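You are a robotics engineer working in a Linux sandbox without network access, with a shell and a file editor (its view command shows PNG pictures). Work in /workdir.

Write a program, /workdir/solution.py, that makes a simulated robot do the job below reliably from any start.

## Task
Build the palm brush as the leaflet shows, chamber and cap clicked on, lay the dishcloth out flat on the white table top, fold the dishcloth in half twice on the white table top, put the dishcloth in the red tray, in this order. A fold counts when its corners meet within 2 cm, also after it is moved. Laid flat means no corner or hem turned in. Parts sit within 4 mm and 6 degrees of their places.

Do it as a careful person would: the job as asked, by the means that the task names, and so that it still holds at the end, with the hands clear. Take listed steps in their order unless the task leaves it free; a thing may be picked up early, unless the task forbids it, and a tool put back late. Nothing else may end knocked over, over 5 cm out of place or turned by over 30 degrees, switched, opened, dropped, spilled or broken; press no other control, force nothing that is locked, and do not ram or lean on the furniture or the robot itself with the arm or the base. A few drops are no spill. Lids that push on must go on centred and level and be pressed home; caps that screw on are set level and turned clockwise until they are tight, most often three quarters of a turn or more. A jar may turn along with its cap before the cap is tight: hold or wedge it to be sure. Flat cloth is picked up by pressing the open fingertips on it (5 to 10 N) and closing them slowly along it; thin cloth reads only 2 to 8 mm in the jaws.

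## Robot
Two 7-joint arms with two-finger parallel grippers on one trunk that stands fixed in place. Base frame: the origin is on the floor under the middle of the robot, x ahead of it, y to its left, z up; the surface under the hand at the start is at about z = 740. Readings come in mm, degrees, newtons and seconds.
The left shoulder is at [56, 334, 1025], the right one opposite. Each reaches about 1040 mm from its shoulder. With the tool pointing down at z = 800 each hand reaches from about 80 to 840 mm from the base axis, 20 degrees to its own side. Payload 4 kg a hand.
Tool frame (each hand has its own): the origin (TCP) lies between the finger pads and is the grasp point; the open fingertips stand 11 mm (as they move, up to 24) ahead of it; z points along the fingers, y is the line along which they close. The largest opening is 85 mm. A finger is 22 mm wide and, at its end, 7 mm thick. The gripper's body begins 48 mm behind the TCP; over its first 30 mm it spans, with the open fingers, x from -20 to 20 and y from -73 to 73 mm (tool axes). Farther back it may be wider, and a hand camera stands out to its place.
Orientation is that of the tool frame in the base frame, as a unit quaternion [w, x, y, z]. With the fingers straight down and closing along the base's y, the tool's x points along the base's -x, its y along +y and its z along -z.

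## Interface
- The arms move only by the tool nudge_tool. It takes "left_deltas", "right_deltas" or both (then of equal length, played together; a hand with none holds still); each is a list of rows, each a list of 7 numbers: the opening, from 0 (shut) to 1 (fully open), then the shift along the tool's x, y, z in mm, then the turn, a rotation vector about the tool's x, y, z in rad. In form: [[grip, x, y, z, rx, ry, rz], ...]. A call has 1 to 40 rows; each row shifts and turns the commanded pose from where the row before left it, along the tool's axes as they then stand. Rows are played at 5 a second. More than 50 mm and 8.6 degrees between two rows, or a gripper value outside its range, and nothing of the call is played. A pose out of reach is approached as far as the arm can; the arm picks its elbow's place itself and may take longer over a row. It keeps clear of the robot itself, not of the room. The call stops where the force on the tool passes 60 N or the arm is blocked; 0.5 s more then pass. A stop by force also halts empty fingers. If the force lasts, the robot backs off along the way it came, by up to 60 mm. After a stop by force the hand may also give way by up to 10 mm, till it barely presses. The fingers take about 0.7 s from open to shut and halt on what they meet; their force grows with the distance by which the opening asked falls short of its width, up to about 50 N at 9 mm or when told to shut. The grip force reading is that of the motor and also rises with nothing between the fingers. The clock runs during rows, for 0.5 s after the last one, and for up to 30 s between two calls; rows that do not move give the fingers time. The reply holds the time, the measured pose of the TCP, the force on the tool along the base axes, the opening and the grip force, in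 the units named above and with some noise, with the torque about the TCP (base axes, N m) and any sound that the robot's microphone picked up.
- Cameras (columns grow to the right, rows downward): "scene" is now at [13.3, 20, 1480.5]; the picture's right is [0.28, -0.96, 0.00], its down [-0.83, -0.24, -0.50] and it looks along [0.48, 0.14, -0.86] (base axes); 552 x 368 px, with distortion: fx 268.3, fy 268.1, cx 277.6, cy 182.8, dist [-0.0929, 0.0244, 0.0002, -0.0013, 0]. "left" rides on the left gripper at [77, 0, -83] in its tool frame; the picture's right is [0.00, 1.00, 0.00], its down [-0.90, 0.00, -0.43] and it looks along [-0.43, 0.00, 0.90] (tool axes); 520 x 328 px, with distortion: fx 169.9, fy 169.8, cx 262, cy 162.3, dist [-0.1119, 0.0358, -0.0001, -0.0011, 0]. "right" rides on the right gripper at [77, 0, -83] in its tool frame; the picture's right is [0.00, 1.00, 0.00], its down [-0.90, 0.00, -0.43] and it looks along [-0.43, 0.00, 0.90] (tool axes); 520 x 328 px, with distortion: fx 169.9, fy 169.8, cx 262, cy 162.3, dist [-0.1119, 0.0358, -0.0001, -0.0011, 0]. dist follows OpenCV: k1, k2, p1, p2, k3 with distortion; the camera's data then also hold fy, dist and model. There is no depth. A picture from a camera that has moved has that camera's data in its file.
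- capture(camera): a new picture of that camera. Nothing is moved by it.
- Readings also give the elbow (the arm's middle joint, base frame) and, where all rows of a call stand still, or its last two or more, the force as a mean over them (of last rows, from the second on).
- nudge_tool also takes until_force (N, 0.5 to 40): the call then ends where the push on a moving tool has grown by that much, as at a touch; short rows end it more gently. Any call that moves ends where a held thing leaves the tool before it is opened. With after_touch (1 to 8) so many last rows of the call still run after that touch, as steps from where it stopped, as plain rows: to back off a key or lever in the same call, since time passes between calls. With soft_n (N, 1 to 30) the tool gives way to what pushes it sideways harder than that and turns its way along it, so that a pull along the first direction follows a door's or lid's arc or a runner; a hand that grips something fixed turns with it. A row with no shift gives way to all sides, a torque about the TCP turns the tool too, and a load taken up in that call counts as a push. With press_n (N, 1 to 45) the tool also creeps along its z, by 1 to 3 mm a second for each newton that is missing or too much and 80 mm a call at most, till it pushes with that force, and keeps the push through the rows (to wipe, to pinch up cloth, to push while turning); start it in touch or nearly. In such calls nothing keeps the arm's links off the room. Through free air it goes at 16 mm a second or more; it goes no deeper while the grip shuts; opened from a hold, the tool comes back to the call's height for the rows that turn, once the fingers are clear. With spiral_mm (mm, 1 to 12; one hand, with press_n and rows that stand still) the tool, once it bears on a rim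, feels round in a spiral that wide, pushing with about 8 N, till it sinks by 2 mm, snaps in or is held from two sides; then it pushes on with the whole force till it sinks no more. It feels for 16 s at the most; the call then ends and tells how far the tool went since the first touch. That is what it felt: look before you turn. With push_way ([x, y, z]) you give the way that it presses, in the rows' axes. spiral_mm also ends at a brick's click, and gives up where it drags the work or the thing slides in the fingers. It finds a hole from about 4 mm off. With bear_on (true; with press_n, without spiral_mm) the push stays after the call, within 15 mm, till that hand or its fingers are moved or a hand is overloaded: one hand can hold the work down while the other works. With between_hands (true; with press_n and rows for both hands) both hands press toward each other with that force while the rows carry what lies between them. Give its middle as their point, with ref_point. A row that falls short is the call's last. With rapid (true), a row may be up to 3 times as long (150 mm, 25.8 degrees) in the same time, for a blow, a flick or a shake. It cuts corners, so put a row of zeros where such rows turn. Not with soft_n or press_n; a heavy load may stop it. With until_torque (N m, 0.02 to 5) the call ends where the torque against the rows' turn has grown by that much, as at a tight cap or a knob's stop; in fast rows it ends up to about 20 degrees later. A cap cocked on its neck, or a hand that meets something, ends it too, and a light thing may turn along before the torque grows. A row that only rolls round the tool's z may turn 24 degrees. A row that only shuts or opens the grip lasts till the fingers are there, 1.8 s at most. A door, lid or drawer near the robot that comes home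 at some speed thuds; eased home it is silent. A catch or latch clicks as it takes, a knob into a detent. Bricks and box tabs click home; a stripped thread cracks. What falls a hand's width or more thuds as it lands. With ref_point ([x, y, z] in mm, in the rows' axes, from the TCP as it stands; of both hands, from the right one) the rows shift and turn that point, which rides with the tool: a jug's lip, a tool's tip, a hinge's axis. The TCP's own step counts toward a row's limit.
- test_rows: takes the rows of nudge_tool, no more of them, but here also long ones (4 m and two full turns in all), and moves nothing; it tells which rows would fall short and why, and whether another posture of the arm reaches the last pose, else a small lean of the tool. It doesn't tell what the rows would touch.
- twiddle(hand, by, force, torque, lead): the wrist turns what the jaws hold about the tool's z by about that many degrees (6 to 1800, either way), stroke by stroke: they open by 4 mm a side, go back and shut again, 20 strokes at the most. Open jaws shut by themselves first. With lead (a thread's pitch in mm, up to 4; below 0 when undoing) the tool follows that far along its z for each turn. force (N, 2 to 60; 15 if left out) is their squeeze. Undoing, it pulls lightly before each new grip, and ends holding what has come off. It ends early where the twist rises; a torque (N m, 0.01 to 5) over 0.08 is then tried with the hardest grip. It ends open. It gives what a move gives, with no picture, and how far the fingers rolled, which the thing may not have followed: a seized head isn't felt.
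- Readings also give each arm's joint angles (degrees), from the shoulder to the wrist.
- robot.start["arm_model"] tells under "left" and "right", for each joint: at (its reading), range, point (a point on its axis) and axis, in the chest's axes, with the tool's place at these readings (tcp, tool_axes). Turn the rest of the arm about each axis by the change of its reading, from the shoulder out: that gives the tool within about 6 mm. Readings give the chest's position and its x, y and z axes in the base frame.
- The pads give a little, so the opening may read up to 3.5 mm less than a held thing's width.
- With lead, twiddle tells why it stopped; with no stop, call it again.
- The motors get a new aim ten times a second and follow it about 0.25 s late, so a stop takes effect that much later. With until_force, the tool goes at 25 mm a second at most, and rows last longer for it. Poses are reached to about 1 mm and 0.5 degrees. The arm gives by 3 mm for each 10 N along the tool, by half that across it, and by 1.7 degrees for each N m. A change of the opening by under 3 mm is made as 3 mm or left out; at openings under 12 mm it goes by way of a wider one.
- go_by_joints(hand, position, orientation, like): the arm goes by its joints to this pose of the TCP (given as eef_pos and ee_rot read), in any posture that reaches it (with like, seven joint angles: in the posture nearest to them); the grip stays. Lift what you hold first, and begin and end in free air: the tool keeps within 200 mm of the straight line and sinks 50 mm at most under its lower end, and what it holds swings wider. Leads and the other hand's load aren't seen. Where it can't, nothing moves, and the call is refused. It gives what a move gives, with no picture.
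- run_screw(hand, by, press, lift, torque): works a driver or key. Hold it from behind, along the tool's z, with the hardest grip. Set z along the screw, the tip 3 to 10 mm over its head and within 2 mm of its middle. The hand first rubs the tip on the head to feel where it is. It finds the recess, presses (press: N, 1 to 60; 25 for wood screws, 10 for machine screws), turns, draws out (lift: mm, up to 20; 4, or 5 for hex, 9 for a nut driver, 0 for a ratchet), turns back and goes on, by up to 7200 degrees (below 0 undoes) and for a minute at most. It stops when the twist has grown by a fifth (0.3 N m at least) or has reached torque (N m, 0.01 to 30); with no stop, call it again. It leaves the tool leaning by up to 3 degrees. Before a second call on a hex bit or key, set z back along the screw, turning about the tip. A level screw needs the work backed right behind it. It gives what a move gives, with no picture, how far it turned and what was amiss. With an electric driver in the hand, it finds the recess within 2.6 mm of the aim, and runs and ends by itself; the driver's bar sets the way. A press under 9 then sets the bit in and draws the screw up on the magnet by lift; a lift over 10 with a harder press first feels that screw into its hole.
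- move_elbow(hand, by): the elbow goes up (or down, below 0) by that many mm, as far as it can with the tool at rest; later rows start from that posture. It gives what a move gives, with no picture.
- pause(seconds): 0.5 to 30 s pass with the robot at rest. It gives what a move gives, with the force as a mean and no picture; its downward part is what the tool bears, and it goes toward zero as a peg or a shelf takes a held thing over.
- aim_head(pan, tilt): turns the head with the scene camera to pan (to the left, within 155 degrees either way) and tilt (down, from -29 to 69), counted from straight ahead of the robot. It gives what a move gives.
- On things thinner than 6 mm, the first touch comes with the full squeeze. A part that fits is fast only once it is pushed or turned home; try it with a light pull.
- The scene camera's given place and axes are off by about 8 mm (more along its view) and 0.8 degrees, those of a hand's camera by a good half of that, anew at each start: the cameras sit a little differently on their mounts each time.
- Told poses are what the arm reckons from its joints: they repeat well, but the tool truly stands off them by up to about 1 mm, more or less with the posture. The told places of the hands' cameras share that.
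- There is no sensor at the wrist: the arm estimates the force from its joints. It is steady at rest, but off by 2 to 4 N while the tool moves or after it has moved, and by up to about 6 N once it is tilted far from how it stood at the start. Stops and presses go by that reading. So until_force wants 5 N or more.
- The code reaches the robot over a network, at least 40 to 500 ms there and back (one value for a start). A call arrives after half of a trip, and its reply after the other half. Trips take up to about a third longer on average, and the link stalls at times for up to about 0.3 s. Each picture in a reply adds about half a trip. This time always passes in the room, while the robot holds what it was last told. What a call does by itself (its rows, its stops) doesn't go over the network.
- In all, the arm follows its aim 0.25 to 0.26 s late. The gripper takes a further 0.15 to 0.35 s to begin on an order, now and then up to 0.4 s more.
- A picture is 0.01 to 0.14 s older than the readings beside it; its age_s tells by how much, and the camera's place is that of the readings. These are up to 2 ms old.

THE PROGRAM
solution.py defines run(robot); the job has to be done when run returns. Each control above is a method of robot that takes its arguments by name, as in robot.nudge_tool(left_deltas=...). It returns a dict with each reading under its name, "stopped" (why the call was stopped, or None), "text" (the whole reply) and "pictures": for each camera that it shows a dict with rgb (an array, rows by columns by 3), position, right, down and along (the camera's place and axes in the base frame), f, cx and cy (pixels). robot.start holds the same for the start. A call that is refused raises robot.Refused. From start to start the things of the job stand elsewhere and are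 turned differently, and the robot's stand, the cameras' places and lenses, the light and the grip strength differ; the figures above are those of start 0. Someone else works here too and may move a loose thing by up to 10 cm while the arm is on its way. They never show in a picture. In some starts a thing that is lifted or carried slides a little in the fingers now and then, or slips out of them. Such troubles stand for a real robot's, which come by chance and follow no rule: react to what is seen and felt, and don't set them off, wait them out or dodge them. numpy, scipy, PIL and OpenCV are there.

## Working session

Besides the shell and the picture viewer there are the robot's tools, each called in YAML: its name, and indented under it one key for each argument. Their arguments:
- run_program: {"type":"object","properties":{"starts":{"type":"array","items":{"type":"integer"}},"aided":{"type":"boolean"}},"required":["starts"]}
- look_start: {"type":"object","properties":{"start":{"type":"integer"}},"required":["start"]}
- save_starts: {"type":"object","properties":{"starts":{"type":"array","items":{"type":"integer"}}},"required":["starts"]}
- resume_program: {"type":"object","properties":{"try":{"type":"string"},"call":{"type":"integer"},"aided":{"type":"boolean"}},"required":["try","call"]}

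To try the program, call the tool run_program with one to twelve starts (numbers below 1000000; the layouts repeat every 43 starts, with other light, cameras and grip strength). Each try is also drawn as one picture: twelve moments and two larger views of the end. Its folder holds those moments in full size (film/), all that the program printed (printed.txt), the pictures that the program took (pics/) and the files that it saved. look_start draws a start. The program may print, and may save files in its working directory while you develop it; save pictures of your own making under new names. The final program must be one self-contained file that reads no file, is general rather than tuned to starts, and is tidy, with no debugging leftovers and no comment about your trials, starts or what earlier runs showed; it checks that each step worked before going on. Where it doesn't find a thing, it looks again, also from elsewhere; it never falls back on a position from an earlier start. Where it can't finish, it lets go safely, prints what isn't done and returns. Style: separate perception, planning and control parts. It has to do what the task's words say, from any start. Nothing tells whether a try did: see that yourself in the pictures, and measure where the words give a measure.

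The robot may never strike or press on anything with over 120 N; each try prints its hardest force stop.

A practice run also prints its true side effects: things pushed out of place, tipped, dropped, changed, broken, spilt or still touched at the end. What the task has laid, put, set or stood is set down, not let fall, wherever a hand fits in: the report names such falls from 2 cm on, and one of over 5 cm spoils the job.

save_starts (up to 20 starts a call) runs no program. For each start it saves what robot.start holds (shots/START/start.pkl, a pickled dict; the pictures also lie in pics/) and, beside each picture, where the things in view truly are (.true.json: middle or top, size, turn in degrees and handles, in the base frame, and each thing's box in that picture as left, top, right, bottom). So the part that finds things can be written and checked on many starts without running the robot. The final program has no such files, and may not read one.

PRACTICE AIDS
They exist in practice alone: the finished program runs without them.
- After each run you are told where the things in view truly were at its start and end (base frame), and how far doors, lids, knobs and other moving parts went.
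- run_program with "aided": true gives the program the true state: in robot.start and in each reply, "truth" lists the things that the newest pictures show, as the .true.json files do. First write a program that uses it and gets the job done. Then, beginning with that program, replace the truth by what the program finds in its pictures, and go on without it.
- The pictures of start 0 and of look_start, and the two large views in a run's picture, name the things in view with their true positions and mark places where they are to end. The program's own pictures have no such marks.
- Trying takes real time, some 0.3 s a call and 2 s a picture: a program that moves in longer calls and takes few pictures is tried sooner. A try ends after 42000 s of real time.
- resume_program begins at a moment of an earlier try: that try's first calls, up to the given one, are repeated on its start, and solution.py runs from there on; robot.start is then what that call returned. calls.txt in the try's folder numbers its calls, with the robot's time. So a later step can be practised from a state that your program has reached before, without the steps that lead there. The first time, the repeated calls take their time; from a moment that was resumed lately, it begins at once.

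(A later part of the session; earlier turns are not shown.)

run_program:
  starts: [122,123,124,125,126,127,128,129,130,131]

```text
start 122: the program ran to its end; ended at 635 s after 300 calls; force stops 0; side effects: none; picture: runs/143_start122/film.png
truly, at the start (base frame, mm): drip dish middle [550.0, -3.0, 756.0], turned -112.0 degrees; drain grid middle [558.0, 276.0, 748.0], turned 143.0 degrees; bristle head middle [702.0, -67.0, 758.0], turned -53.0 degrees; soap chamber middle [605.0, 177.0, 759.0], turned -60.0 degrees; push cap middle [722.0, 135.0, 750.0], turned -124.0 degrees; dishcloth middle [583.0, -299.0, 758.0], its own corners [[531.0, -246.0, 741.0], [541.0, -351.0, 741.0], [665.0, -371.0, 741.0], [682.0, -178.0, 741.0]], 39% lying open; white table top top [610.0, 150.0, 740.0], turned 90.0 degrees; set tray top [342.0, 11.0, 744.0], turned -92.0 degrees; sandal soap middle [455.0, 315.0, 749.0], turned -81.0 degrees; rose soap middle [370.0, 315.0, 749.0], turned -95.0 degrees; sampler box right back ear middle [511.0, 414.0, 741.0], turned to 0.0 degrees (shut 90.0, open 0.0); sampler box right side middle [422.0, 414.0, 741.0], turned to -0.0 degrees (shut 90.0, open 0.0); red tray middle [342.0, 11.0, 754.0], turned -92.0 degrees; sampler box right lid wing middle [598.0, 425.0, 741.0], turned to 0.0 degrees (shut 90.0, open 0.0); sampler box right front ear middle [332.0, 414.0, 741.0], turned to -0.0 degrees (shut 90.0, open 0.0); sampler box back wall middle [512.0, 520.0, 741.0], turned to -0.0 degrees (shut 90.0, open 0.0)
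truly, at the end (base frame, mm): drip dish middle [551.0, -2.0, 756.0], turned -112.0 degrees; drain grid middle [551.0, -3.0, 756.0], turned 114.0 degrees; bristle head middle [550.0, -2.0, 782.0], turned -130.0 degrees; soap chamber middle [550.0, -2.0, 812.0], turned -78.0 degrees; push cap middle [550.0, -2.0, 835.0], turned -141.0 degrees; dishcloth middle [347.0, 8.0, 748.0], its own corners [[421.0, 72.0, 750.0], [420.0, 74.0, 745.0], [421.0, 75.0, 747.0], [422.0, 74.0, 748.0]], 25% lying open; white table top top [610.0, 150.0, 740.0], turned 90.0 degrees; set tray top [342.0, 11.0, 744.0], turned -92.0 degrees; sampler box left side middle [422.0, 626.0, 741.0], turned to -0.0 degrees (shut 90.0, open 0.0); sampler box left front ear middle [332.0, 626.0, 741.0], turned to -0.0 degrees (shut 90.0, open 0.0); sampler box middle [422.0, 520.0, 741.0], turned -90.0 degrees; sampler box front wall middle [333.0, 520.0, 741.0], turned to -0.0 degrees (shut 90.0, open 0.0); neem soap middle [415.0, 725.0, 749.0], turned -88.0 degrees; sampler box wall top middle [305.0, 520.0, 741.0], turned to -0.0 degrees (shut 90.0, open 0.0); lemon soap middle [330.0, 725.0, 749.0], turned -102.0 degrees; sampler box left back ear middle [511.0, 626.0, 741.0], turned to 0.0 degrees (shut 90.0, open 0.0)
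truly, parts that move: sampler box right back ear turns from 90 (shut) to 0 (open) degrees: 0 at the start, 0 to 0 on the way, 0 at the end; sampler box right side turns from 90 (shut) to 0 (open) degrees: -0 at the start, -0 to -0 on the way, -0 at the end; sampler box right lid wing turns from 90 (shut) to 0 (open) degrees: 0 at the start, 0 to 0 on the way, 0 at the end; sampler box right front ear turns from 90 (shut) to 0 (open) degrees: -0 at the start, -0 to -0 on the way, -0 at the end; sampler box back wall turns from 90 (shut) to 0 (open) degrees: -0 at the start, -0 to -0 on the way, -0 at the end; sampler box left side turns from 90 (shut) to 0 (open) degrees: -0 at the start, -0 to -0 on the way, -0 at the end; sampler box left front ear turns from 90 (shut) to 0 (open) degrees: -0 at the start, -0 to -0 on the way, -0 at the end; sampler box front wall turns from 90 (shut) to 0 (open) degrees: -0 at the start, -0 to -0 on the way, -0 at the end
The drain grid is in place.
The bristle head is in place.
The soap chamber is in place.
The push cap is in place.
check the brush: the brush stood 2.7 mm off the middle
The job is done.

start 123: the program ran to its end; ended at 675 s after 300 calls; force stops 0; side effects: none; picture: runs/143_start123/film.png
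truly, at the start (base frame, mm): drip dish middle [638.0, -42.0, 756.0], turned 0.0 degrees; drain grid middle [689.0, 268.0, 748.0], turned 94.0 degrees; bristle head middle [630.0, 132.0, 758.0], turned 149.0 degrees; soap chamber middle [561.0, 266.0, 759.0], turned -68.0 degrees; push cap middle [647.0, 48.0, 750.0], turned -38.0 degrees; dishcloth middle [633.0, -224.0, 758.0], its own corners [[614.0, -194.0, 741.0], [594.0, -275.0, 741.0], [705.0, -325.0, 741.0], [727.0, -123.0, 741.0]], 34% lying open; white table top top [660.0, 200.0, 740.0], turned 90.0 degrees; set tray top [398.0, 61.0, 744.0], turned -98.0 degrees; red tray middle [398.0, 61.0, 754.0], turned -98.0 degrees; rose soap middle [420.0, 365.0, 749.0], turned -95.0 degrees; sandal soap middle [505.0, 365.0, 749.0], turned -81.0 degrees
truly, at the end (base frame, mm): drip dish middle [637.0, -42.0, 756.0], turned 0.0 degrees; bristle head middle [636.0, -43.0, 782.0], turned 136.0 degrees; soap chamber middle [636.0, -43.0, 812.0], turned -93.0 degrees; push cap middle [636.0, -43.0, 835.0], turned -45.0 degrees; dishcloth middle [401.0, 54.0, 748.0], its own corners [[483.0, 111.0, 748.0], [483.0, 109.0, 745.0], [484.0, 107.0, 746.0], [486.0, 107.0, 747.0]], 26% lying open; white table top top [660.0, 200.0, 740.0], turned 90.0 degrees; set tray top [398.0, 61.0, 744.0], turned -98.0 degrees; sampler box front wall middle [383.0, 570.0, 741.0], turned to -0.0 degrees (shut 90.0, open 0.0); sampler box wall top middle [355.0, 570.0, 741.0], turned to -0.0 degrees (shut 90.0, open 0.0); sampler box inner wall middle [327.0, 570.0, 741.0], turned to -0.0 degrees (shut 90.0, open 0.0); sampler box left front ear middle [382.0, 676.0, 741.0], turned to -0.0 degrees (shut 90.0, open 0.0); sampler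 box middle [472.0, 570.0, 741.0], turned -90.0 degrees; sampler box left side middle [472.0, 676.0, 741.0], turned to -0.0 degrees (shut 90.0, open 0.0); sampler box right front ear middle [382.0, 464.0, 741.0], turned to -0.0 degrees (shut 90.0, open 0.0); sampler box right side middle [472.0, 464.0, 741.0], turned to -0.0 degrees (shut 90.0, open 0.0); lemon soap middle [380.0, 775.0, 749.0], turned -102.0 degrees
truly, parts that move: sampler box front wall turns from 90 (shut) to 0 (open) degrees: -0 at the start, -0 to -0 on the way, -0 at the end; sampler box wall top turns from 90 (shut) to 0 (open) degrees: -0 at the start, -0 to -0 on the way, -0 at the end; sampler box inner wall turns from 90 (shut) to 0 (open) degrees: -0 at the start, -0 to -0 on the way, -0 at the end; sampler box left front ear turns from 90 (shut) to 0 (open) degrees: -0 at the start, -0 to -0 on the way, -0 at the end; sampler box left side turns from 90 (shut) to 0 (open) degrees: -0 at the start, -0 to -0 on the way, -0 at the end; sampler box right front ear turns from 90 (shut) to 0 (open) degrees: -0 at the start, -0 to -0 on the way, -0 at the end; sampler box right side turns from 90 (shut) to 0 (open) degrees: -0 at the start, -0 to -0 on the way, -0 at the end; sampler box right back ear turns from 90 (shut) to 0 (open) degrees: 0 at the start, 0 to 0 on the way, 0 at the end
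The drain grid is in place.
The bristle head is in place.
The soap chamber is in place.
The push cap is in place.
The job is done.

start 124: the program ran to its end; ended at 618 s after 304 calls; force stops 0; side effects: none; picture: runs/143_start124/film.png
truly, at the start (base frame, mm): drip dish middle [653.0, -66.0, 756.0], turned -45.0 degrees; drain grid middle [691.0, 199.0, 748.0], turned -116.0 degrees; bristle head middle [565.0, 40.0, 758.0], turned -108.0 degrees; soap chamber middle [571.0, 148.0, 759.0], turned 125.0 degrees; push cap middle [693.0, 85.0, 750.0], turned -165.0 degrees; dishcloth middle [616.0, -236.0, 760.0], its own corners [[564.0, -204.0, 741.0], [595.0, -302.0, 741.0], [704.0, -285.0, 741.0], [641.0, -103.0, 752.0]], 30% lying open; white table top top [660.0, 150.0, 740.0], turned 90.0 degrees; set tray top [385.0, 43.0, 744.0], turned -91.0 degrees; red tray middle [385.0, 43.0, 754.0], turned -91.0 degrees; rose soap middle [420.0, 315.0, 749.0], turned -95.0 degrees; sandal soap middle [505.0, 315.0, 749.0], turned -81.0 degrees; sampler box right front ear middle [382.0, 414.0, 741.0], turned to -0.0 degrees (shut 90.0, open 0.0); sampler box right side middle [472.0, 414.0, 741.0], turned to -0.0 degrees (shut 90.0, open 0.0); sampler box right back ear middle [561.0, 414.0, 741.0], turned to 0.0 degrees (shut 90.0, open 0.0)
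truly, at the end (base frame, mm): drip dish middle [655.0, -67.0, 756.0], turned -45.0 degrees; bristle head middle [655.0, -68.0, 782.0], turned -115.0 degrees; soap chamber middle [655.0, -68.0, 812.0], turned 104.0 degrees; push cap middle [655.0, -68.0, 835.0], turned -177.0 degrees; dishcloth middle [392.0, 54.0, 748.0], its own corners [[467.0, 115.0, 750.0], [464.0, 125.0, 745.0], [464.0, 122.0, 747.0], [469.0, 115.0, 748.0]], 26% lying open; white table top top [660.0, 150.0, 740.0], turned 90.0 degrees; set tray top [385.0, 43.0, 744.0], turned -91.0 degrees; sampler box left front ear middle [382.0, 626.0, 741.0], turned to -0.0 degrees (shut 90.0, open 0.0); sampler box front wall middle [383.0, 520.0, 741.0], turned to -0.0 degrees (shut 90.0, open 0.0); sampler box left side middle [472.0, 626.0, 741.0], turned to -0.0 degrees (shut 90.0, open 0.0); sampler box wall top middle [355.0, 520.0, 741.0], turned to -0.0 degrees (shut 90.0, open 0.0); sampler box inner wall middle [328.0, 520.0, 741.0], turned to -0.0 degrees (shut 90.0, open 0.0); lemon soap middle [380.0, 725.0, 749.0], turned -102.0 degrees; sampler box middle [472.0, 520.0, 741.0], turned -90.0 degrees; neem soap middle [465.0, 725.0, 749.0], turned -88.0 degrees; sampler box left back ear middle [561.0, 626.0, 741.0], turned to 0.0 degrees (shut 90.0, open 0.0)
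truly, parts that move: sampler box right front ear turns from 90 (shut) to 0 (open) degrees: -0 at the start, -0 to -0 on the way, -0 at the end; sampler box right side turns from 90 (shut) to 0 (open) degrees: -0 at the start, -0 to -0 on the way, -0 at the end; sampler box right back ear turns from 90 (shut) to 0 (open) degrees: 0 at the start, 0 to 0 on the way, 0 at the end; sampler box left front ear turns from 90 (shut) to 0 (open) degrees: -0 at the start, -0 to -0 on the way, -0 at the end; sampler box front wall turns from 90 (shut) to 0 (open) degrees: -0 at the start, -0 to -0 on the way, -0 at the end; sampler box left side turns from 90 (shut) to 0 (open) degrees: -0 at the start, -0 to -0 on the way, -0 at the end; sampler box wall top turns from 90 (shut) to 0 (open) degrees: -0 at the start, -0 to -0 on the way, -0 at the end; sampler box inner wall turns from 90 (shut) to 0 (open) degrees: -0 at the start, -0 to -0 on the way, -0 at the end
The drain grid is in place.
The bristle head is in place.
The soap chamber is in place.
The push cap is in place.
check the brush: the brush stood 2.4 mm off the middle
The job is done.

start 125: the program ran to its end; ended at 577 s after 305 calls; force stops 0; side effects: none; picture: runs/143_start125/film.png
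truly, at the start (base frame, mm): drip dish middle [594.0, 91.0, 756.0], turned 13.0 degrees; drain grid middle [707.0, 301.0, 748.0], turned 179.0 degrees; bristle head middle [583.0, 206.0, 758.0], turned 170.0 degrees; soap chamber middle [456.0, 205.0, 759.0], turned 176.0 degrees; push cap middle [545.0, -6.0, 750.0], turned -115.0 degrees; dishcloth middle [573.0, -197.0, 759.0], its own corners [[525.0, -152.0, 741.0], [523.0, -258.0, 743.0], [642.0, -278.0, 741.0], [657.0, -87.0, 741.0]], 32% lying open; white table top top [610.0, 200.0, 740.0], turned 90.0 degrees; set tray top [344.0, 51.0, 744.0], turned -88.0 degrees; sandal soap middle [455.0, 365.0, 749.0], turned -81.0 degrees; rose soap middle [370.0, 365.0, 749.0], turned -95.0 degrees; sampler box right back ear middle [511.0, 464.0, 741.0], turned to 0.0 degrees (shut 90.0, open 0.0); sampler box right side middle [422.0, 464.0, 741.0], turned to -0.0 degrees (shut 90.0, open 0.0); sampler box right lid wing middle [598.0, 475.0, 741.0], turned to 0.0 degrees (shut 90.0, open 0.0); red tray middle [344.0, 51.0, 754.0], turned -88.0 degrees; sampler box right front ear middle [332.0, 464.0, 741.0], turned to -0.0 degrees (shut 90.0, open 0.0); sampler box back wall middle [512.0, 570.0, 741.0], turned to -0.0 degrees (shut 90.0, open 0.0)
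truly, at the end (base frame, mm): drip dish middle [594.0, 90.0, 756.0], turned 13.0 degrees; bristle head middle [592.0, 91.0, 782.0], turned 159.0 degrees; soap chamber middle [592.0, 91.0, 812.0], turned 178.0 degrees; push cap middle [592.0, 91.0, 835.0], turned -105.0 degrees; dishcloth middle [348.0, 46.0, 748.0], its own corners [[419.0, 115.0, 750.0], [420.0, 113.0, 745.0], [419.0, 111.0, 747.0], [421.0, 115.0, 748.0]], 27% lying open; white table top top [610.0, 200.0, 740.0], turned 90.0 degrees; set tray top [344.0, 51.0, 744.0], turned -88.0 degrees; sampler box middle [422.0, 570.0, 741.0], turned -90.0 degrees; sampler box front wall middle [333.0, 570.0, 741.0], turned to -0.0 degrees (shut 90.0, open 0.0); sampler box left side middle [422.0, 676.0, 741.0], turned to -0.0 degrees (shut 90.0, open 0.0); sampler box wall top middle [305.0, 570.0, 741.0], turned to -0.0 degrees (shut 90.0, open 0.0); sampler box left front ear middle [332.0, 676.0, 741.0], turned to -0.0 degrees (shut 90.0, open 0.0); sampler box inner wall middle [278.0, 570.0, 741.0], turned to -0.0 degrees (shut 90.0, open 0.0); sampler box back wall middle [512.0, 570.0, 741.0], turned to -0.0 degrees (shut 90.0, open 0.0); sampler box right side middle [422.0, 464.0, 741.0], turned to -0.0 degrees (shut 90.0, open 0.0); sampler box right front ear middle [332.0, 464.0, 741.0], turned to -0.0 degrees (shut 90.0, open 0.0)
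truly, parts that move: sampler box right back ear turns from 90 (shut) to 0 (open) degrees: 0 at the start, 0 to 0 on the way, 0 at the end; sampler box right side turns from 90 (shut) to 0 (open) degrees: -0 at the start, -0 to -0 on the way, -0 at the end; sampler box right lid wing turns from 90 (shut) to 0 (open) degrees: 0 at the start, 0 to 0 on the way, 0 at the end; sampler box right front ear turns from 90 (shut) to 0 (open) degrees: -0 at the start, -0 to -0 on the way, -0 at the end; sampler box back wall turns from 90 (shut) to 0 (open) degrees: -0 at the start, -0 to -0 on the way, -0 at the end; sampler box front wall turns from 90 (shut) to 0 (open) degrees: -0 at the start, -0 to -0 on the way, -0 at the end; sampler box left side turns from 90 (shut) to 0 (open) degrees: -0 at the start, -0 to -0 on the way, -0 at the end; sampler box wall top turns from 90 (shut) to 0 (open) degrees: -0 at the start, -0 to -0 on the way, -0 at the end
The drain grid is in place.
The bristle head is in place.
The soap chamber is in place.
The push cap is in place.
check the brush: the brush stood 2.8 mm off the middle
The job is done.

start 126: the program ran to its end; ended at 579 s after 298 calls; force stops 0; side effects: none; picture: runs/143_start126/film.png
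truly, at the start (base frame, mm): drip dish middle [612.0, 316.0, 756.0], turned -161.0 degrees; drain grid middle [578.0, 13.0, 748.0], turned -63.0 degrees; bristle head middle [674.0, 145.0, 758.0], turned -109.0 degrees; soap chamber middle [594.0, 149.0, 759.0], turned -110.0 degrees; push cap middle [485.0, 209.0, 750.0], turned -12.0 degrees; dishcloth middle [545.0, -223.0, 758.0], its own corners [[465.0, -197.0, 742.0], [527.0, -296.0, 741.0], [671.0, -293.0, 744.0], [565.0, -73.0, 741.0]], 40% lying open; white table top top [610.0, 150.0, 740.0], turned 90.0 degrees; set tray top [363.0, 21.0, 744.0], turned -106.0 degrees; sandal soap middle [455.0, 315.0, 749.0], turned -81.0 degrees; red tray middle [363.0, 21.0, 754.0], turned -106.0 degrees; rose soap middle [370.0, 315.0, 749.0], turned -95.0 degrees; sampler box right back ear middle [511.0, 414.0, 741.0], turned to 0.0 degrees (shut 90.0, open 0.0); sampler box right side middle [422.0, 414.0, 741.0], turned to -0.0 degrees (shut 90.0, open 0.0); sampler box right lid wing middle [598.0, 425.0, 741.0], turned to 0.0 degrees (shut 90.0, open 0.0); sampler box right front ear middle [332.0, 414.0, 741.0], turned to -0.0 degrees (shut 90.0, open 0.0); sampler box back wall middle [511.0, 520.0, 741.0], turned to -0.0 degrees (shut 90.0, open 0.0)
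truly, at the end (base frame, mm): drip dish middle [613.0, 316.0, 756.0], turned -161.0 degrees; bristle head middle [612.0, 315.0, 782.0], turned -4.0 degrees; soap chamber middle [612.0, 315.0, 812.0], turned -105.0 degrees; push cap middle [612.0, 315.0, 835.0], turned 2.0 degrees; dishcloth middle [376.0, 25.0, 748.0], its own corners [[457.0, 85.0, 748.0], [456.0, 84.0, 745.0], [460.0, 79.0, 746.0], [456.0, 86.0, 747.0]], 26% lying open; white table top top [610.0, 150.0, 740.0], turned 90.0 degrees; set tray top [363.0, 21.0, 744.0], turned -106.0 degrees; sampler box left side middle [422.0, 626.0, 741.0], turned to -0.0 degrees (shut 90.0, open 0.0); sampler box left front ear middle [332.0, 626.0, 741.0], turned to -0.0 degrees (shut 90.0, open 0.0); sampler box middle [422.0, 520.0, 741.0], turned -90.0 degrees; sampler box front wall middle [333.0, 520.0, 741.0], turned to -0.0 degrees (shut 90.0, open 0.0); neem soap middle [415.0, 725.0, 749.0], turned -88.0 degrees; sampler box wall top middle [305.0, 520.0, 741.0], turned to -0.0 degrees (shut 90.0, open 0.0); lemon soap middle [330.0, 725.0, 749.0], turned -102.0 degrees; sampler box left back ear middle [511.0, 626.0, 741.0], turned to 0.0 degrees (shut 90.0, open 0.0); sampler box inner wall middle [277.0, 520.0, 741.0], turned to -0.0 degrees (shut 90.0, open 0.0)
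truly, parts that move: sampler box right back ear turns from 90 (shut) to 0 (open) degrees: 0 at the start, 0 to 0 on the way, 0 at the end; sampler box right side turns from 90 (shut) to 0 (open) degrees: -0 at the start, -0 to -0 on the way, -0 at the end; sampler box right lid wing turns from 90 (shut) to 0 (open) degrees: 0 at the start, 0 to 0 on the way, 0 at the end; sampler box right front ear turns from 90 (shut) to 0 (open) degrees: -0 at the start, -0 to -0 on the way, -0 at the end; sampler box back wall turns from 90 (shut) to 0 (open) degrees: -0 at the start, -0 to -0 on the way, -0 at the end; sampler box left side turns from 90 (shut) to 0 (open) degrees: -0 at the start, -0 to -0 on the way, -0 at the end; sampler box left front ear turns from 90 (shut) to 0 (open) degrees: -0 at the start, -0 to -0 on the way, -0 at the end; sampler box front wall turns from 90 (shut) to 0 (open) degrees: -0 at the start, -0 to -0 on the way, -0 at the end
The drain grid is in place.
The bristle head is in place.
The soap chamber is in place.
The push cap is in place.
check the brush: the brush stood 2.6 mm off the middle
The job is done.

start 127: the program ran to its end; ended at 605 s after 306 calls; force stops 0; side effects: none; picture: runs/143_start127/film.png
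truly, at the start (base frame, mm): drip dish middle [605.0, -2.0, 756.0], turned -178.0 degrees; drain grid middle [602.0, 272.0, 748.0], turned -75.0 degrees; bristle head middle [636.0, 95.0, 758.0], turned 168.0 degrees; soap chamber middle [632.0, 180.0, 759.0], turned -160.0 degrees; push cap middle [544.0, 160.0, 750.0], turned 72.0 degrees; dishcloth middle [565.0, -280.0, 759.0], its own corners [[508.0, -261.0, 741.0], [556.0, -351.0, 741.0], [691.0, -350.0, 741.0], [587.0, -133.0, 741.0]], 38% lying open; white table top top [610.0, 150.0, 740.0], turned 90.0 degrees; set tray top [383.0, 2.0, 744.0], turned -101.0 degrees; sandal soap middle [455.0, 315.0, 749.0], turned -81.0 degrees; red tray middle [383.0, 2.0, 754.0], turned -101.0 degrees; rose soap middle [370.0, 315.0, 749.0], turned -95.0 degrees; sampler box right back ear middle [511.0, 414.0, 741.0], turned to 0.0 degrees (shut 90.0, open 0.0); sampler box right side middle [422.0, 414.0, 741.0], turned to -0.0 degrees (shut 90.0, open 0.0); sampler box right lid wing middle [598.0, 425.0, 741.0], turned to 0.0 degrees (shut 90.0, open 0.0); sampler box right front ear middle [332.0, 414.0, 741.0], turned to -0.0 degrees (shut 90.0, open 0.0); sampler box back wall middle [511.0, 520.0, 741.0], turned to -0.0 degrees (shut 90.0, open 0.0)
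truly, at the end (base frame, mm): drip dish middle [605.0, -2.0, 756.0], turned -178.0 degrees; drain grid middle [605.0, -2.0, 756.0], turned -103.0 degrees; bristle head middle [605.0, -1.0, 782.0], turned 159.0 degrees; soap chamber middle [605.0, -1.0, 812.0], turned -177.0 degrees; push cap middle [605.0, -1.0, 835.0], turned 63.0 degrees; dishcloth middle [390.0, 0.0, 748.0], its own corners [[476.0, 52.0, 749.0], [476.0, 48.0, 745.0], [478.0, 46.0, 746.0], [476.0, 47.0, 748.0]], 26% lying open; white table top top [610.0, 150.0, 740.0], turned 90.0 degrees; set tray top [383.0, 2.0, 744.0], turned -101.0 degrees; sampler box left side middle [422.0, 626.0, 741.0], turned to -0.0 degrees (shut 90.0, open 0.0); sampler box left front ear middle [332.0, 626.0, 741.0], turned to -0.0 degrees (shut 90.0, open 0.0); sampler box middle [422.0, 520.0, 741.0], turned -90.0 degrees; sampler box front wall middle [333.0, 520.0, 741.0], turned to -0.0 degrees (shut 90.0, open 0.0); neem soap middle [415.0, 725.0, 749.0], turned -88.0 degrees; sampler box wall top middle [305.0, 520.0, 741.0], turned to -0.0 degrees (shut 90.0, open 0.0); lemon soap middle [330.0, 725.0, 749.0], turned -102.0 degrees; sampler box left back ear middle [511.0, 626.0, 741.0], turned to 0.0 degrees (shut 90.0, open 0.0)
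truly, parts that move: sampler box right back ear turns from 90 (shut) to 0 (open) degrees: 0 at the start, 0 to 0 on the way, 0 at the end; sampler box right side turns from 90 (shut) to 0 (open) degrees: -0 at the start, -0 to -0 on the way, -0 at the end; sampler box right lid wing turns from 90 (shut) to 0 (open) degrees: 0 at the start, 0 to 0 on the way, 0 at the end; sampler box right front ear turns from 90 (shut) to 0 (open) degrees: -0 at the start, -0 to -0 on the way, -0 at the end; sampler box back wall turns from 90 (shut) to 0 (open) degrees: -0 at the start, -0 to -0 on the way, -0 at the end; sampler box left side turns from 90 (shut) to 0 (open) degrees: -0 at the start, -0 to -0 on the way, -0 at the end; sampler box left front ear turns from 90 (shut) to 0 (open) degrees: -0 at the start, -0 to -0 on the way, -0 at the end; sampler box front wall turns from 90 (shut) to 0 (open) degrees: -0 at the start, -0 to -0 on the way, -0 at the end
The drain grid is in place.
The bristle head is in place.
The soap chamber is in place.
The push cap is in place.
check the brush: the brush stood 2.2 mm off the middle
The job is done.

start 128: the program ran to its end; ended at 544 s after 287 calls; force stops 0; side effects: none; picture: runs/143_start128/film.png
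truly, at the start (base frame, mm): drip dish middle [555.0, -35.0, 756.0], turned 21.0 degrees; drain grid middle [585.0, 161.0, 748.0], turned -66.0 degrees; bristle head middle [485.0, 143.0, 758.0], turned -42.0 degrees; soap chamber middle [665.0, 266.0, 759.0], turned 179.0 degrees; push cap middle [642.0, -103.0, 750.0], turned -150.0 degrees; dishcloth middle [559.0, -301.0, 756.0], its own corners [[523.0, -296.0, 743.0], [530.0, -373.0, 741.0], [687.0, -387.0, 741.0], [607.0, -160.0, 741.0]], 40% lying open; white table top top [610.0, 100.0, 740.0], turned 90.0 degrees; set tray top [361.0, -27.0, 744.0], turned -86.0 degrees; sandal soap middle [455.0, 265.0, 749.0], turned -81.0 degrees; rose soap middle [370.0, 265.0, 749.0], turned -95.0 degrees; sampler box right back ear middle [511.0, 364.0, 741.0], turned to 0.0 degrees (shut 90.0, open 0.0); red tray middle [361.0, -27.0, 754.0], turned -86.0 degrees; sampler box right side middle [422.0, 364.0, 741.0], turned to -0.0 degrees (shut 90.0, open 0.0); sampler box right lid wing middle [598.0, 375.0, 741.0], turned to 0.0 degrees (shut 90.0, open 0.0); sampler box right front ear middle [332.0, 364.0, 741.0], turned to -0.0 degrees (shut 90.0, open 0.0); sampler box back wall middle [511.0, 470.0, 741.0], turned to -0.0 degrees (shut 90.0, open 0.0)
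truly, at the end (base frame, mm): drip dish middle [555.0, -35.0, 756.0], turned 21.0 degrees; drain grid middle [555.0, -35.0, 756.0], turned -81.0 degrees; bristle head middle [556.0, -33.0, 782.0], turned -54.0 degrees; soap chamber middle [556.0, -33.0, 812.0], turned 162.0 degrees; push cap middle [556.0, -33.0, 835.0], turned -155.0 degrees; dishcloth middle [366.0, -26.0, 748.0], its own corners [[423.0, 55.0, 749.0], [428.0, 52.0, 745.0], [426.0, 51.0, 747.0], [425.0, 54.0, 748.0]], 26% lying open; white table top top [610.0, 100.0, 740.0], turned 90.0 degrees; set tray top [361.0, -27.0, 744.0], turned -86.0 degrees; sampler box left side middle [422.0, 576.0, 741.0], turned to -0.0 degrees (shut 90.0, open 0.0); neem soap middle [415.0, 675.0, 749.0], turned -88.0 degrees; sampler box left front ear middle [332.0, 576.0, 741.0], turned to -0.0 degrees (shut 90.0, open 0.0); lemon soap middle [330.0, 675.0, 749.0], turned -102.0 degrees; pumice middle [500.0, 675.0, 749.0], turned -74.0 degrees; sampler box left back ear middle [511.0, 576.0, 741.0], turned to 0.0 degrees (shut 90.0, open 0.0); sampler box middle [422.0, 470.0, 741.0], turned -90.0 degrees; sampler box front wall middle [333.0, 470.0, 741.0], turned to -0.0 degrees (shut 90.0, open 0.0)
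truly, parts that move: sampler box right back ear turns from 90 (shut) to 0 (open) degrees: 0 at the start, 0 to 0 on the way, 0 at the end; sampler box right side turns from 90 (shut) to 0 (open) degrees: -0 at the start, -0 to -0 on the way, -0 at the end; sampler box right lid wing turns from 90 (shut) to 0 (open) degrees: 0 at the start, 0 to 0 on the way, 0 at the end; sampler box right front ear turns from 90 (shut) to 0 (open) degrees: -0 at the start, -0 to -0 on the way, -0 at the end; sampler box back wall turns from 90 (shut) to 0 (open) degrees: -0 at the start, -0 to -0 on the way, -0 at the end; sampler box left side turns from 90 (shut) to 0 (open) degrees: -0 at the start, -0 to -0 on the way, -0 at the end; sampler box left front ear turns from 90 (shut) to 0 (open) degrees: -0 at the start, -0 to -0 on the way, -0 at the end; sampler box left back ear turns from 90 (shut) to 0 (open) degrees: 0 at the start, 0 to 0 on the way, 0 at the end
The drain grid is in place.
The bristle head is in place.
The soap chamber is in place.
The push cap is in place.
The job is done.

start 129: the program ran to its end; ended at 635 s after 321 calls; force stops 0; side effects: none; picture: runs/143_start129/film.png
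truly, at the start (base frame, mm): drip dish middle [632.0, 100.0, 756.0], turned -81.0 degrees; drain grid middle [664.0, 226.0, 748.0], turned 148.0 degrees; bristle head middle [649.0, 331.0, 758.0], turned 83.0 degrees; soap chamber middle [654.0, -25.0, 759.0], turned 49.0 degrees; push cap middle [566.0, 310.0, 750.0], turned -161.0 degrees; dishcloth middle [612.0, -258.0, 759.0], its own corners [[576.0, -238.0, 741.0], [589.0, -326.0, 741.0], [721.0, -338.0, 741.0], [642.0, -118.0, 741.0]], 34% lying open; white table top top [660.0, 200.0, 740.0], turned 90.0 degrees; set tray top [409.0, 113.0, 744.0], turned -95.0 degrees; sandal soap middle [505.0, 365.0, 749.0], turned -81.0 degrees; rose soap middle [420.0, 365.0, 749.0], turned -95.0 degrees; sampler box right back ear middle [561.0, 464.0, 741.0], turned to 0.0 degrees (shut 90.0, open 0.0); sampler box right side middle [472.0, 464.0, 741.0], turned to -0.0 degrees (shut 90.0, open 0.0); sampler box right lid wing middle [648.0, 475.0, 741.0], turned to 0.0 degrees (shut 90.0, open 0.0); sampler box right front ear middle [382.0, 464.0, 741.0], turned to -0.0 degrees (shut 90.0, open 0.0); sampler box back wall middle [561.0, 570.0, 741.0], turned to -0.0 degrees (shut 90.0, open 0.0); sampler box middle [472.0, 570.0, 741.0], turned -90.0 degrees
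truly, at the end (base frame, mm): drip dish middle [632.0, 100.0, 756.0], turned -80.0 degrees; bristle head middle [631.0, 100.0, 782.0], turned 75.0 degrees; soap chamber middle [631.0, 100.0, 812.0], turned 43.0 degrees; push cap middle [631.0, 100.0, 835.0], turned -179.0 degrees; dishcloth middle [412.0, 106.0, 748.0], its own corners [[494.0, 159.0, 750.0], [497.0, 159.0, 745.0], [496.0, 158.0, 747.0], [497.0, 157.0, 749.0]], 26% lying open; white table top top [660.0, 200.0, 740.0], turned 90.0 degrees; set tray top [409.0, 113.0, 744.0], turned -95.0 degrees; sampler box front wall middle [383.0, 570.0, 741.0], turned to -0.0 degrees (shut 90.0, open 0.0); sampler box wall top middle [355.0, 570.0, 741.0], turned to -0.0 degrees (shut 90.0, open 0.0); sampler box inner wall middle [327.0, 570.0, 741.0], turned to -0.0 degrees (shut 90.0, open 0.0); sampler box left front ear middle [382.0, 676.0, 741.0], turned to -0.0 degrees (shut 90.0, open 0.0); sampler box middle [472.0, 570.0, 741.0], turned -90.0 degrees; sampler box left side middle [472.0, 676.0, 741.0], turned to -0.0 degrees (shut 90.0, open 0.0); sampler box right front ear middle [382.0, 464.0, 741.0], turned to -0.0 degrees (shut 90.0, open 0.0); sampler box right side middle [472.0, 464.0, 741.0], turned to -0.0 degrees (shut 90.0, open 0.0); lemon soap middle [380.0, 775.0, 749.0], turned -102.0 degrees
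truly, parts that move: sampler box right back ear turns from 90 (shut) to 0 (open) degrees: 0 at the start, 0 to 0 on the way, 0 at the end; sampler box right side turns from 90 (shut) to 0 (open) degrees: -0 at the start, -0 to -0 on the way, -0 at the end; sampler box right lid wing turns from 90 (shut) to 0 (open) degrees: 0 at the start, 0 to 0 on the way, 0 at the end; sampler box right front ear turns from 90 (shut) to 0 (open) degrees: -0 at the start, -0 to -0 on the way, -0 at the end; sampler box back wall turns from 90 (shut) to 0 (open) degrees: -0 at the start, -0 to -0 on the way, -0 at the end; sampler box front wall turns from 90 (shut) to 0 (open) degrees: -0 at the start, -0 to -0 on the way, -0 at the end; sampler box wall top turns from 90 (shut) to 0 (open) degrees: -0 at the start, -0 to -0 on the way, -0 at the end; sampler box inner wall turns from 90 (shut) to 0 (open) degrees: -0 at the start, -0 to -0 on the way, -0 at the end
The drain grid is in place.
The bristle head is in place.
The soap chamber is in place.
The push cap is in place.
check the brush: the brush stood 2.0 mm off the middle
The job is done.

start 130: the program ran to its end; ended at 340 s after 194 calls; force stops 0; side effects: none; picture: runs/143_start130/film.png
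truly, at the start (base frame, mm): drip dish middle [559.0, -16.0, 756.0], turned -88.0 degrees; drain grid middle [545.0, 207.0, 748.0], turned 4.0 degrees; bristle head middle [620.0, 84.0, 758.0], turned 73.0 degrees; soap chamber middle [722.0, 43.0, 759.0], turned 9.0 degrees; push cap middle [693.0, -68.0, 750.0], turned 112.0 degrees; dishcloth middle [589.0, -221.0, 760.0], its own corners [[546.0, -189.0, 741.0], [561.0, -283.0, 741.0], [709.0, -300.0, 741.0], [679.0, -110.0, 745.0]], 33% lying open; white table top top [660.0, 150.0, 740.0], turned 90.0 degrees; set tray top [394.0, 91.0, 744.0], turned -92.0 degrees; red tray middle [394.0, 91.0, 754.0], turned -92.0 degrees; rose soap middle [420.0, 315.0, 749.0], turned -95.0 degrees; sandal soap middle [505.0, 315.0, 749.0], turned -81.0 degrees; sampler box right front ear middle [382.0, 414.0, 741.0], turned to -0.0 degrees (shut 90.0, open 0.0); sampler box right side middle [472.0, 414.0, 741.0], turned to -0.0 degrees (shut 90.0, open 0.0); sampler box right back ear middle [561.0, 414.0, 741.0], turned to 0.0 degrees (shut 90.0, open 0.0)
truly, at the end (base frame, mm): drip dish middle [559.0, -16.0, 756.0], turned -88.0 degrees; bristle head middle [561.0, -16.0, 782.0], turned 66.0 degrees; soap chamber middle [561.0, -16.0, 812.0], turned 2.0 degrees; push cap middle [496.0, -47.0, 750.0], turned -13.0 degrees; dishcloth middle [589.0, -221.0, 760.0], its own corners [[546.0, -189.0, 741.0], [561.0, -283.0, 741.0], [709.0, -300.0, 741.0], [679.0, -110.0, 745.0]], 33% lying open; white table top top [660.0, 150.0, 740.0], turned 90.0 degrees; set tray top [394.0, 91.0, 744.0], turned -92.0 degrees; sampler box left front ear middle [382.0, 626.0, 741.0], turned to -0.0 degrees (shut 90.0, open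 0.0); sampler box front wall middle [383.0, 520.0, 741.0], turned to -0.0 degrees (shut 90.0, open 0.0); sampler box wall top middle [355.0, 520.0, 741.0], turned to -0.0 degrees (shut 90.0, open 0.0); sampler box left side middle [472.0, 626.0, 741.0], turned to -0.0 degrees (shut 90.0, open 0.0); sampler box inner wall middle [327.0, 520.0, 741.0], turned to -0.0 degrees (shut 90.0, open 0.0); lemon soap middle [380.0, 725.0, 749.0], turned -102.0 degrees; sampler box middle [472.0, 520.0, 741.0], turned -90.0 degrees; neem soap middle [465.0, 725.0, 749.0], turned -88.0 degrees; sampler box left back ear middle [561.0, 626.0, 741.0], turned to 0.0 degrees (shut 90.0, open 0.0)
truly, parts that move: sampler box right front ear turns from 90 (shut) to 0 (open) degrees: -0 at the start, -0 to -0 on the way, -0 at the end; sampler box right side turns from 90 (shut) to 0 (open) degrees: -0 at the start, -0 to -0 on the way, -0 at the end; sampler box right back ear turns from 90 (shut) to 0 (open) degrees: 0 at the start, 0 to 0 on the way, 0 at the end; sampler box left front ear turns from 90 (shut) to 0 (open) degrees: -0 at the start, -0 to -0 on the way, -0 at the end; sampler box front wall turns from 90 (shut) to 0 (open) degrees: -0 at the start, -0 to -0 on the way, -0 at the end; sampler box left side turns from 90 (shut) to 0 (open) degrees: -0 at the start, -0 to -0 on the way, -0 at the end; sampler box wall top turns from 90 (shut) to 0 (open) degrees: -0 at the start, -0 to -0 on the way, -0 at the end; sampler box inner wall turns from 90 (shut) to 0 (open) degrees: -0 at the start, -0 to -0 on the way, -0 at the end
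The drain grid is in place.
The bristle head is in place.
The soap chamber is in place.
fit the push cap: the push cap slipped out of the fingers
fit the push cap: the fingers missed the push cap
fit the push cap: the push cap did not go in
fit the push cap: the push cap did not go in
fit the push cap: the push cap did not go in
Giving up: could not fit the push cap. Not done: build the palm brush, lay the dishcloth flat, fold it twice, put it in the tray.

start 131: the program ran to its end; ended at 655 s after 319 calls; force stops 0; side effects: none; picture: runs/143_start131/film.png
truly, at the start (base frame, mm): drip dish middle [738.0, 155.0, 756.0], turned -179.0 degrees; drain grid middle [643.0, 251.0, 748.0], turned 32.0 degrees; bristle head middle [640.0, 156.0, 758.0], turned -153.0 degrees; soap chamber middle [772.0, 34.0, 759.0], turned 79.0 degrees; push cap middle [700.0, 79.0, 750.0], turned 109.0 degrees; dishcloth middle [634.0, -267.0, 760.0], its own corners [[604.0, -242.0, 742.0], [598.0, -336.0, 741.0], [737.0, -325.0, 741.0], [733.0, -159.0, 745.0]], 30% lying open; white table top top [710.0, 150.0, 740.0], turned 90.0 degrees; set tray top [452.0, 91.0, 744.0], turned -97.0 degrees; sandal soap middle [555.0, 315.0, 749.0], turned -81.0 degrees; rose soap middle [470.0, 315.0, 749.0], turned -95.0 degrees; sampler box right side middle [522.0, 414.0, 741.0], turned to -0.0 degrees (shut 90.0, open 0.0); sampler box right back ear middle [611.0, 414.0, 741.0], turned to 0.0 degrees (shut 90.0, open 0.0); sampler box right front ear middle [432.0, 414.0, 741.0], turned to -0.0 degrees (shut 90.0, open 0.0); sampler box right lid wing middle [698.0, 425.0, 741.0], turned to 0.0 degrees (shut 90.0, open 0.0); sampler box middle [522.0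, 520.0, 741.0], turned -90.0 degrees; sampler box back wall middle [612.0, 520.0, 741.0], turned to -0.0 degrees (shut 90.0, open 0.0)
truly, at the end (base frame, mm): drip dish middle [739.0, 155.0, 756.0], turned -179.0 degrees; bristle head middle [738.0, 156.0, 782.0], turned -148.0 degrees; soap chamber middle [738.0, 156.0, 812.0], turned 60.0 degrees; push cap middle [738.0, 156.0, 835.0], turned -151.0 degrees; dishcloth middle [461.0, 78.0, 748.0], its own corners [[539.0, 137.0, 749.0], [545.0, 132.0, 745.0], [545.0, 133.0, 746.0], [544.0, 134.0, 748.0]], 26% lying open; white table top top [710.0, 150.0, 740.0], turned 90.0 degrees; set tray top [452.0, 91.0, 744.0], turned -97.0 degrees; sampler box left front ear middle [432.0, 626.0, 741.0], turned to -0.0 degrees (shut 90.0, open 0.0); sampler box inner wall middle [378.0, 520.0, 741.0], turned to -0.0 degrees (shut 90.0, open 0.0); sampler box wall top middle [405.0, 520.0, 741.0], turned to -0.0 degrees (shut 90.0, open 0.0); sampler box front wall middle [433.0, 520.0, 741.0], turned to -0.0 degrees (shut 90.0, open 0.0); lemon soap middle [430.0, 725.0, 749.0], turned -102.0 degrees; sampler box left side middle [522.0, 626.0, 741.0], turned to -0.0 degrees (shut 90.0, open 0.0); sampler box middle [522.0, 520.0, 741.0], turned -90.0 degrees; neem soap middle [515.0, 725.0, 749.0], turned -88.0 degrees; sampler box right front ear middle [432.0, 414.0, 741.0], turned to -0.0 degrees (shut 90.0, open 0.0)
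truly, parts that move: sampler box right side turns from 90 (shut) to 0 (open) degrees: -0 at the start, -0 to -0 on the way, -0 at the end; sampler box right back ear turns from 90 (shut) to 0 (open) degrees: 0 at the start, 0 to 0 on the way, 0 at the end; sampler box right front ear turns from 90 (shut) to 0 (open) degrees: -0 at the start, -0 to -0 on the way, -0 at the end; sampler box right lid wing turns from 90 (shut) to 0 (open) degrees: 0 at the start, 0 to 0 on the way, 0 at the end; sampler box back wall turns from 90 (shut) to 0 (open) degrees: -0 at the start, -0 to -0 on the way, -0 at the end; sampler box left front ear turns from 90 (shut) to 0 (open) degrees: -0 at the start, -0 to -0 on the way, -0 at the end; sampler box inner wall turns from 90 (shut) to 0 (open) degrees: -0 at the start, -0 to -0 on the way, -0 at the end; sampler box wall top turns from 90 (shut) to 0 (open) degrees: -0 at the start, -0 to -0 on the way, -0 at the end
The drain grid is in place.
The bristle head is in place.
The soap chamber is in place.
The push cap is in place.
check the brush: the brush stood 2.3 mm off the middle
The job is done.
```

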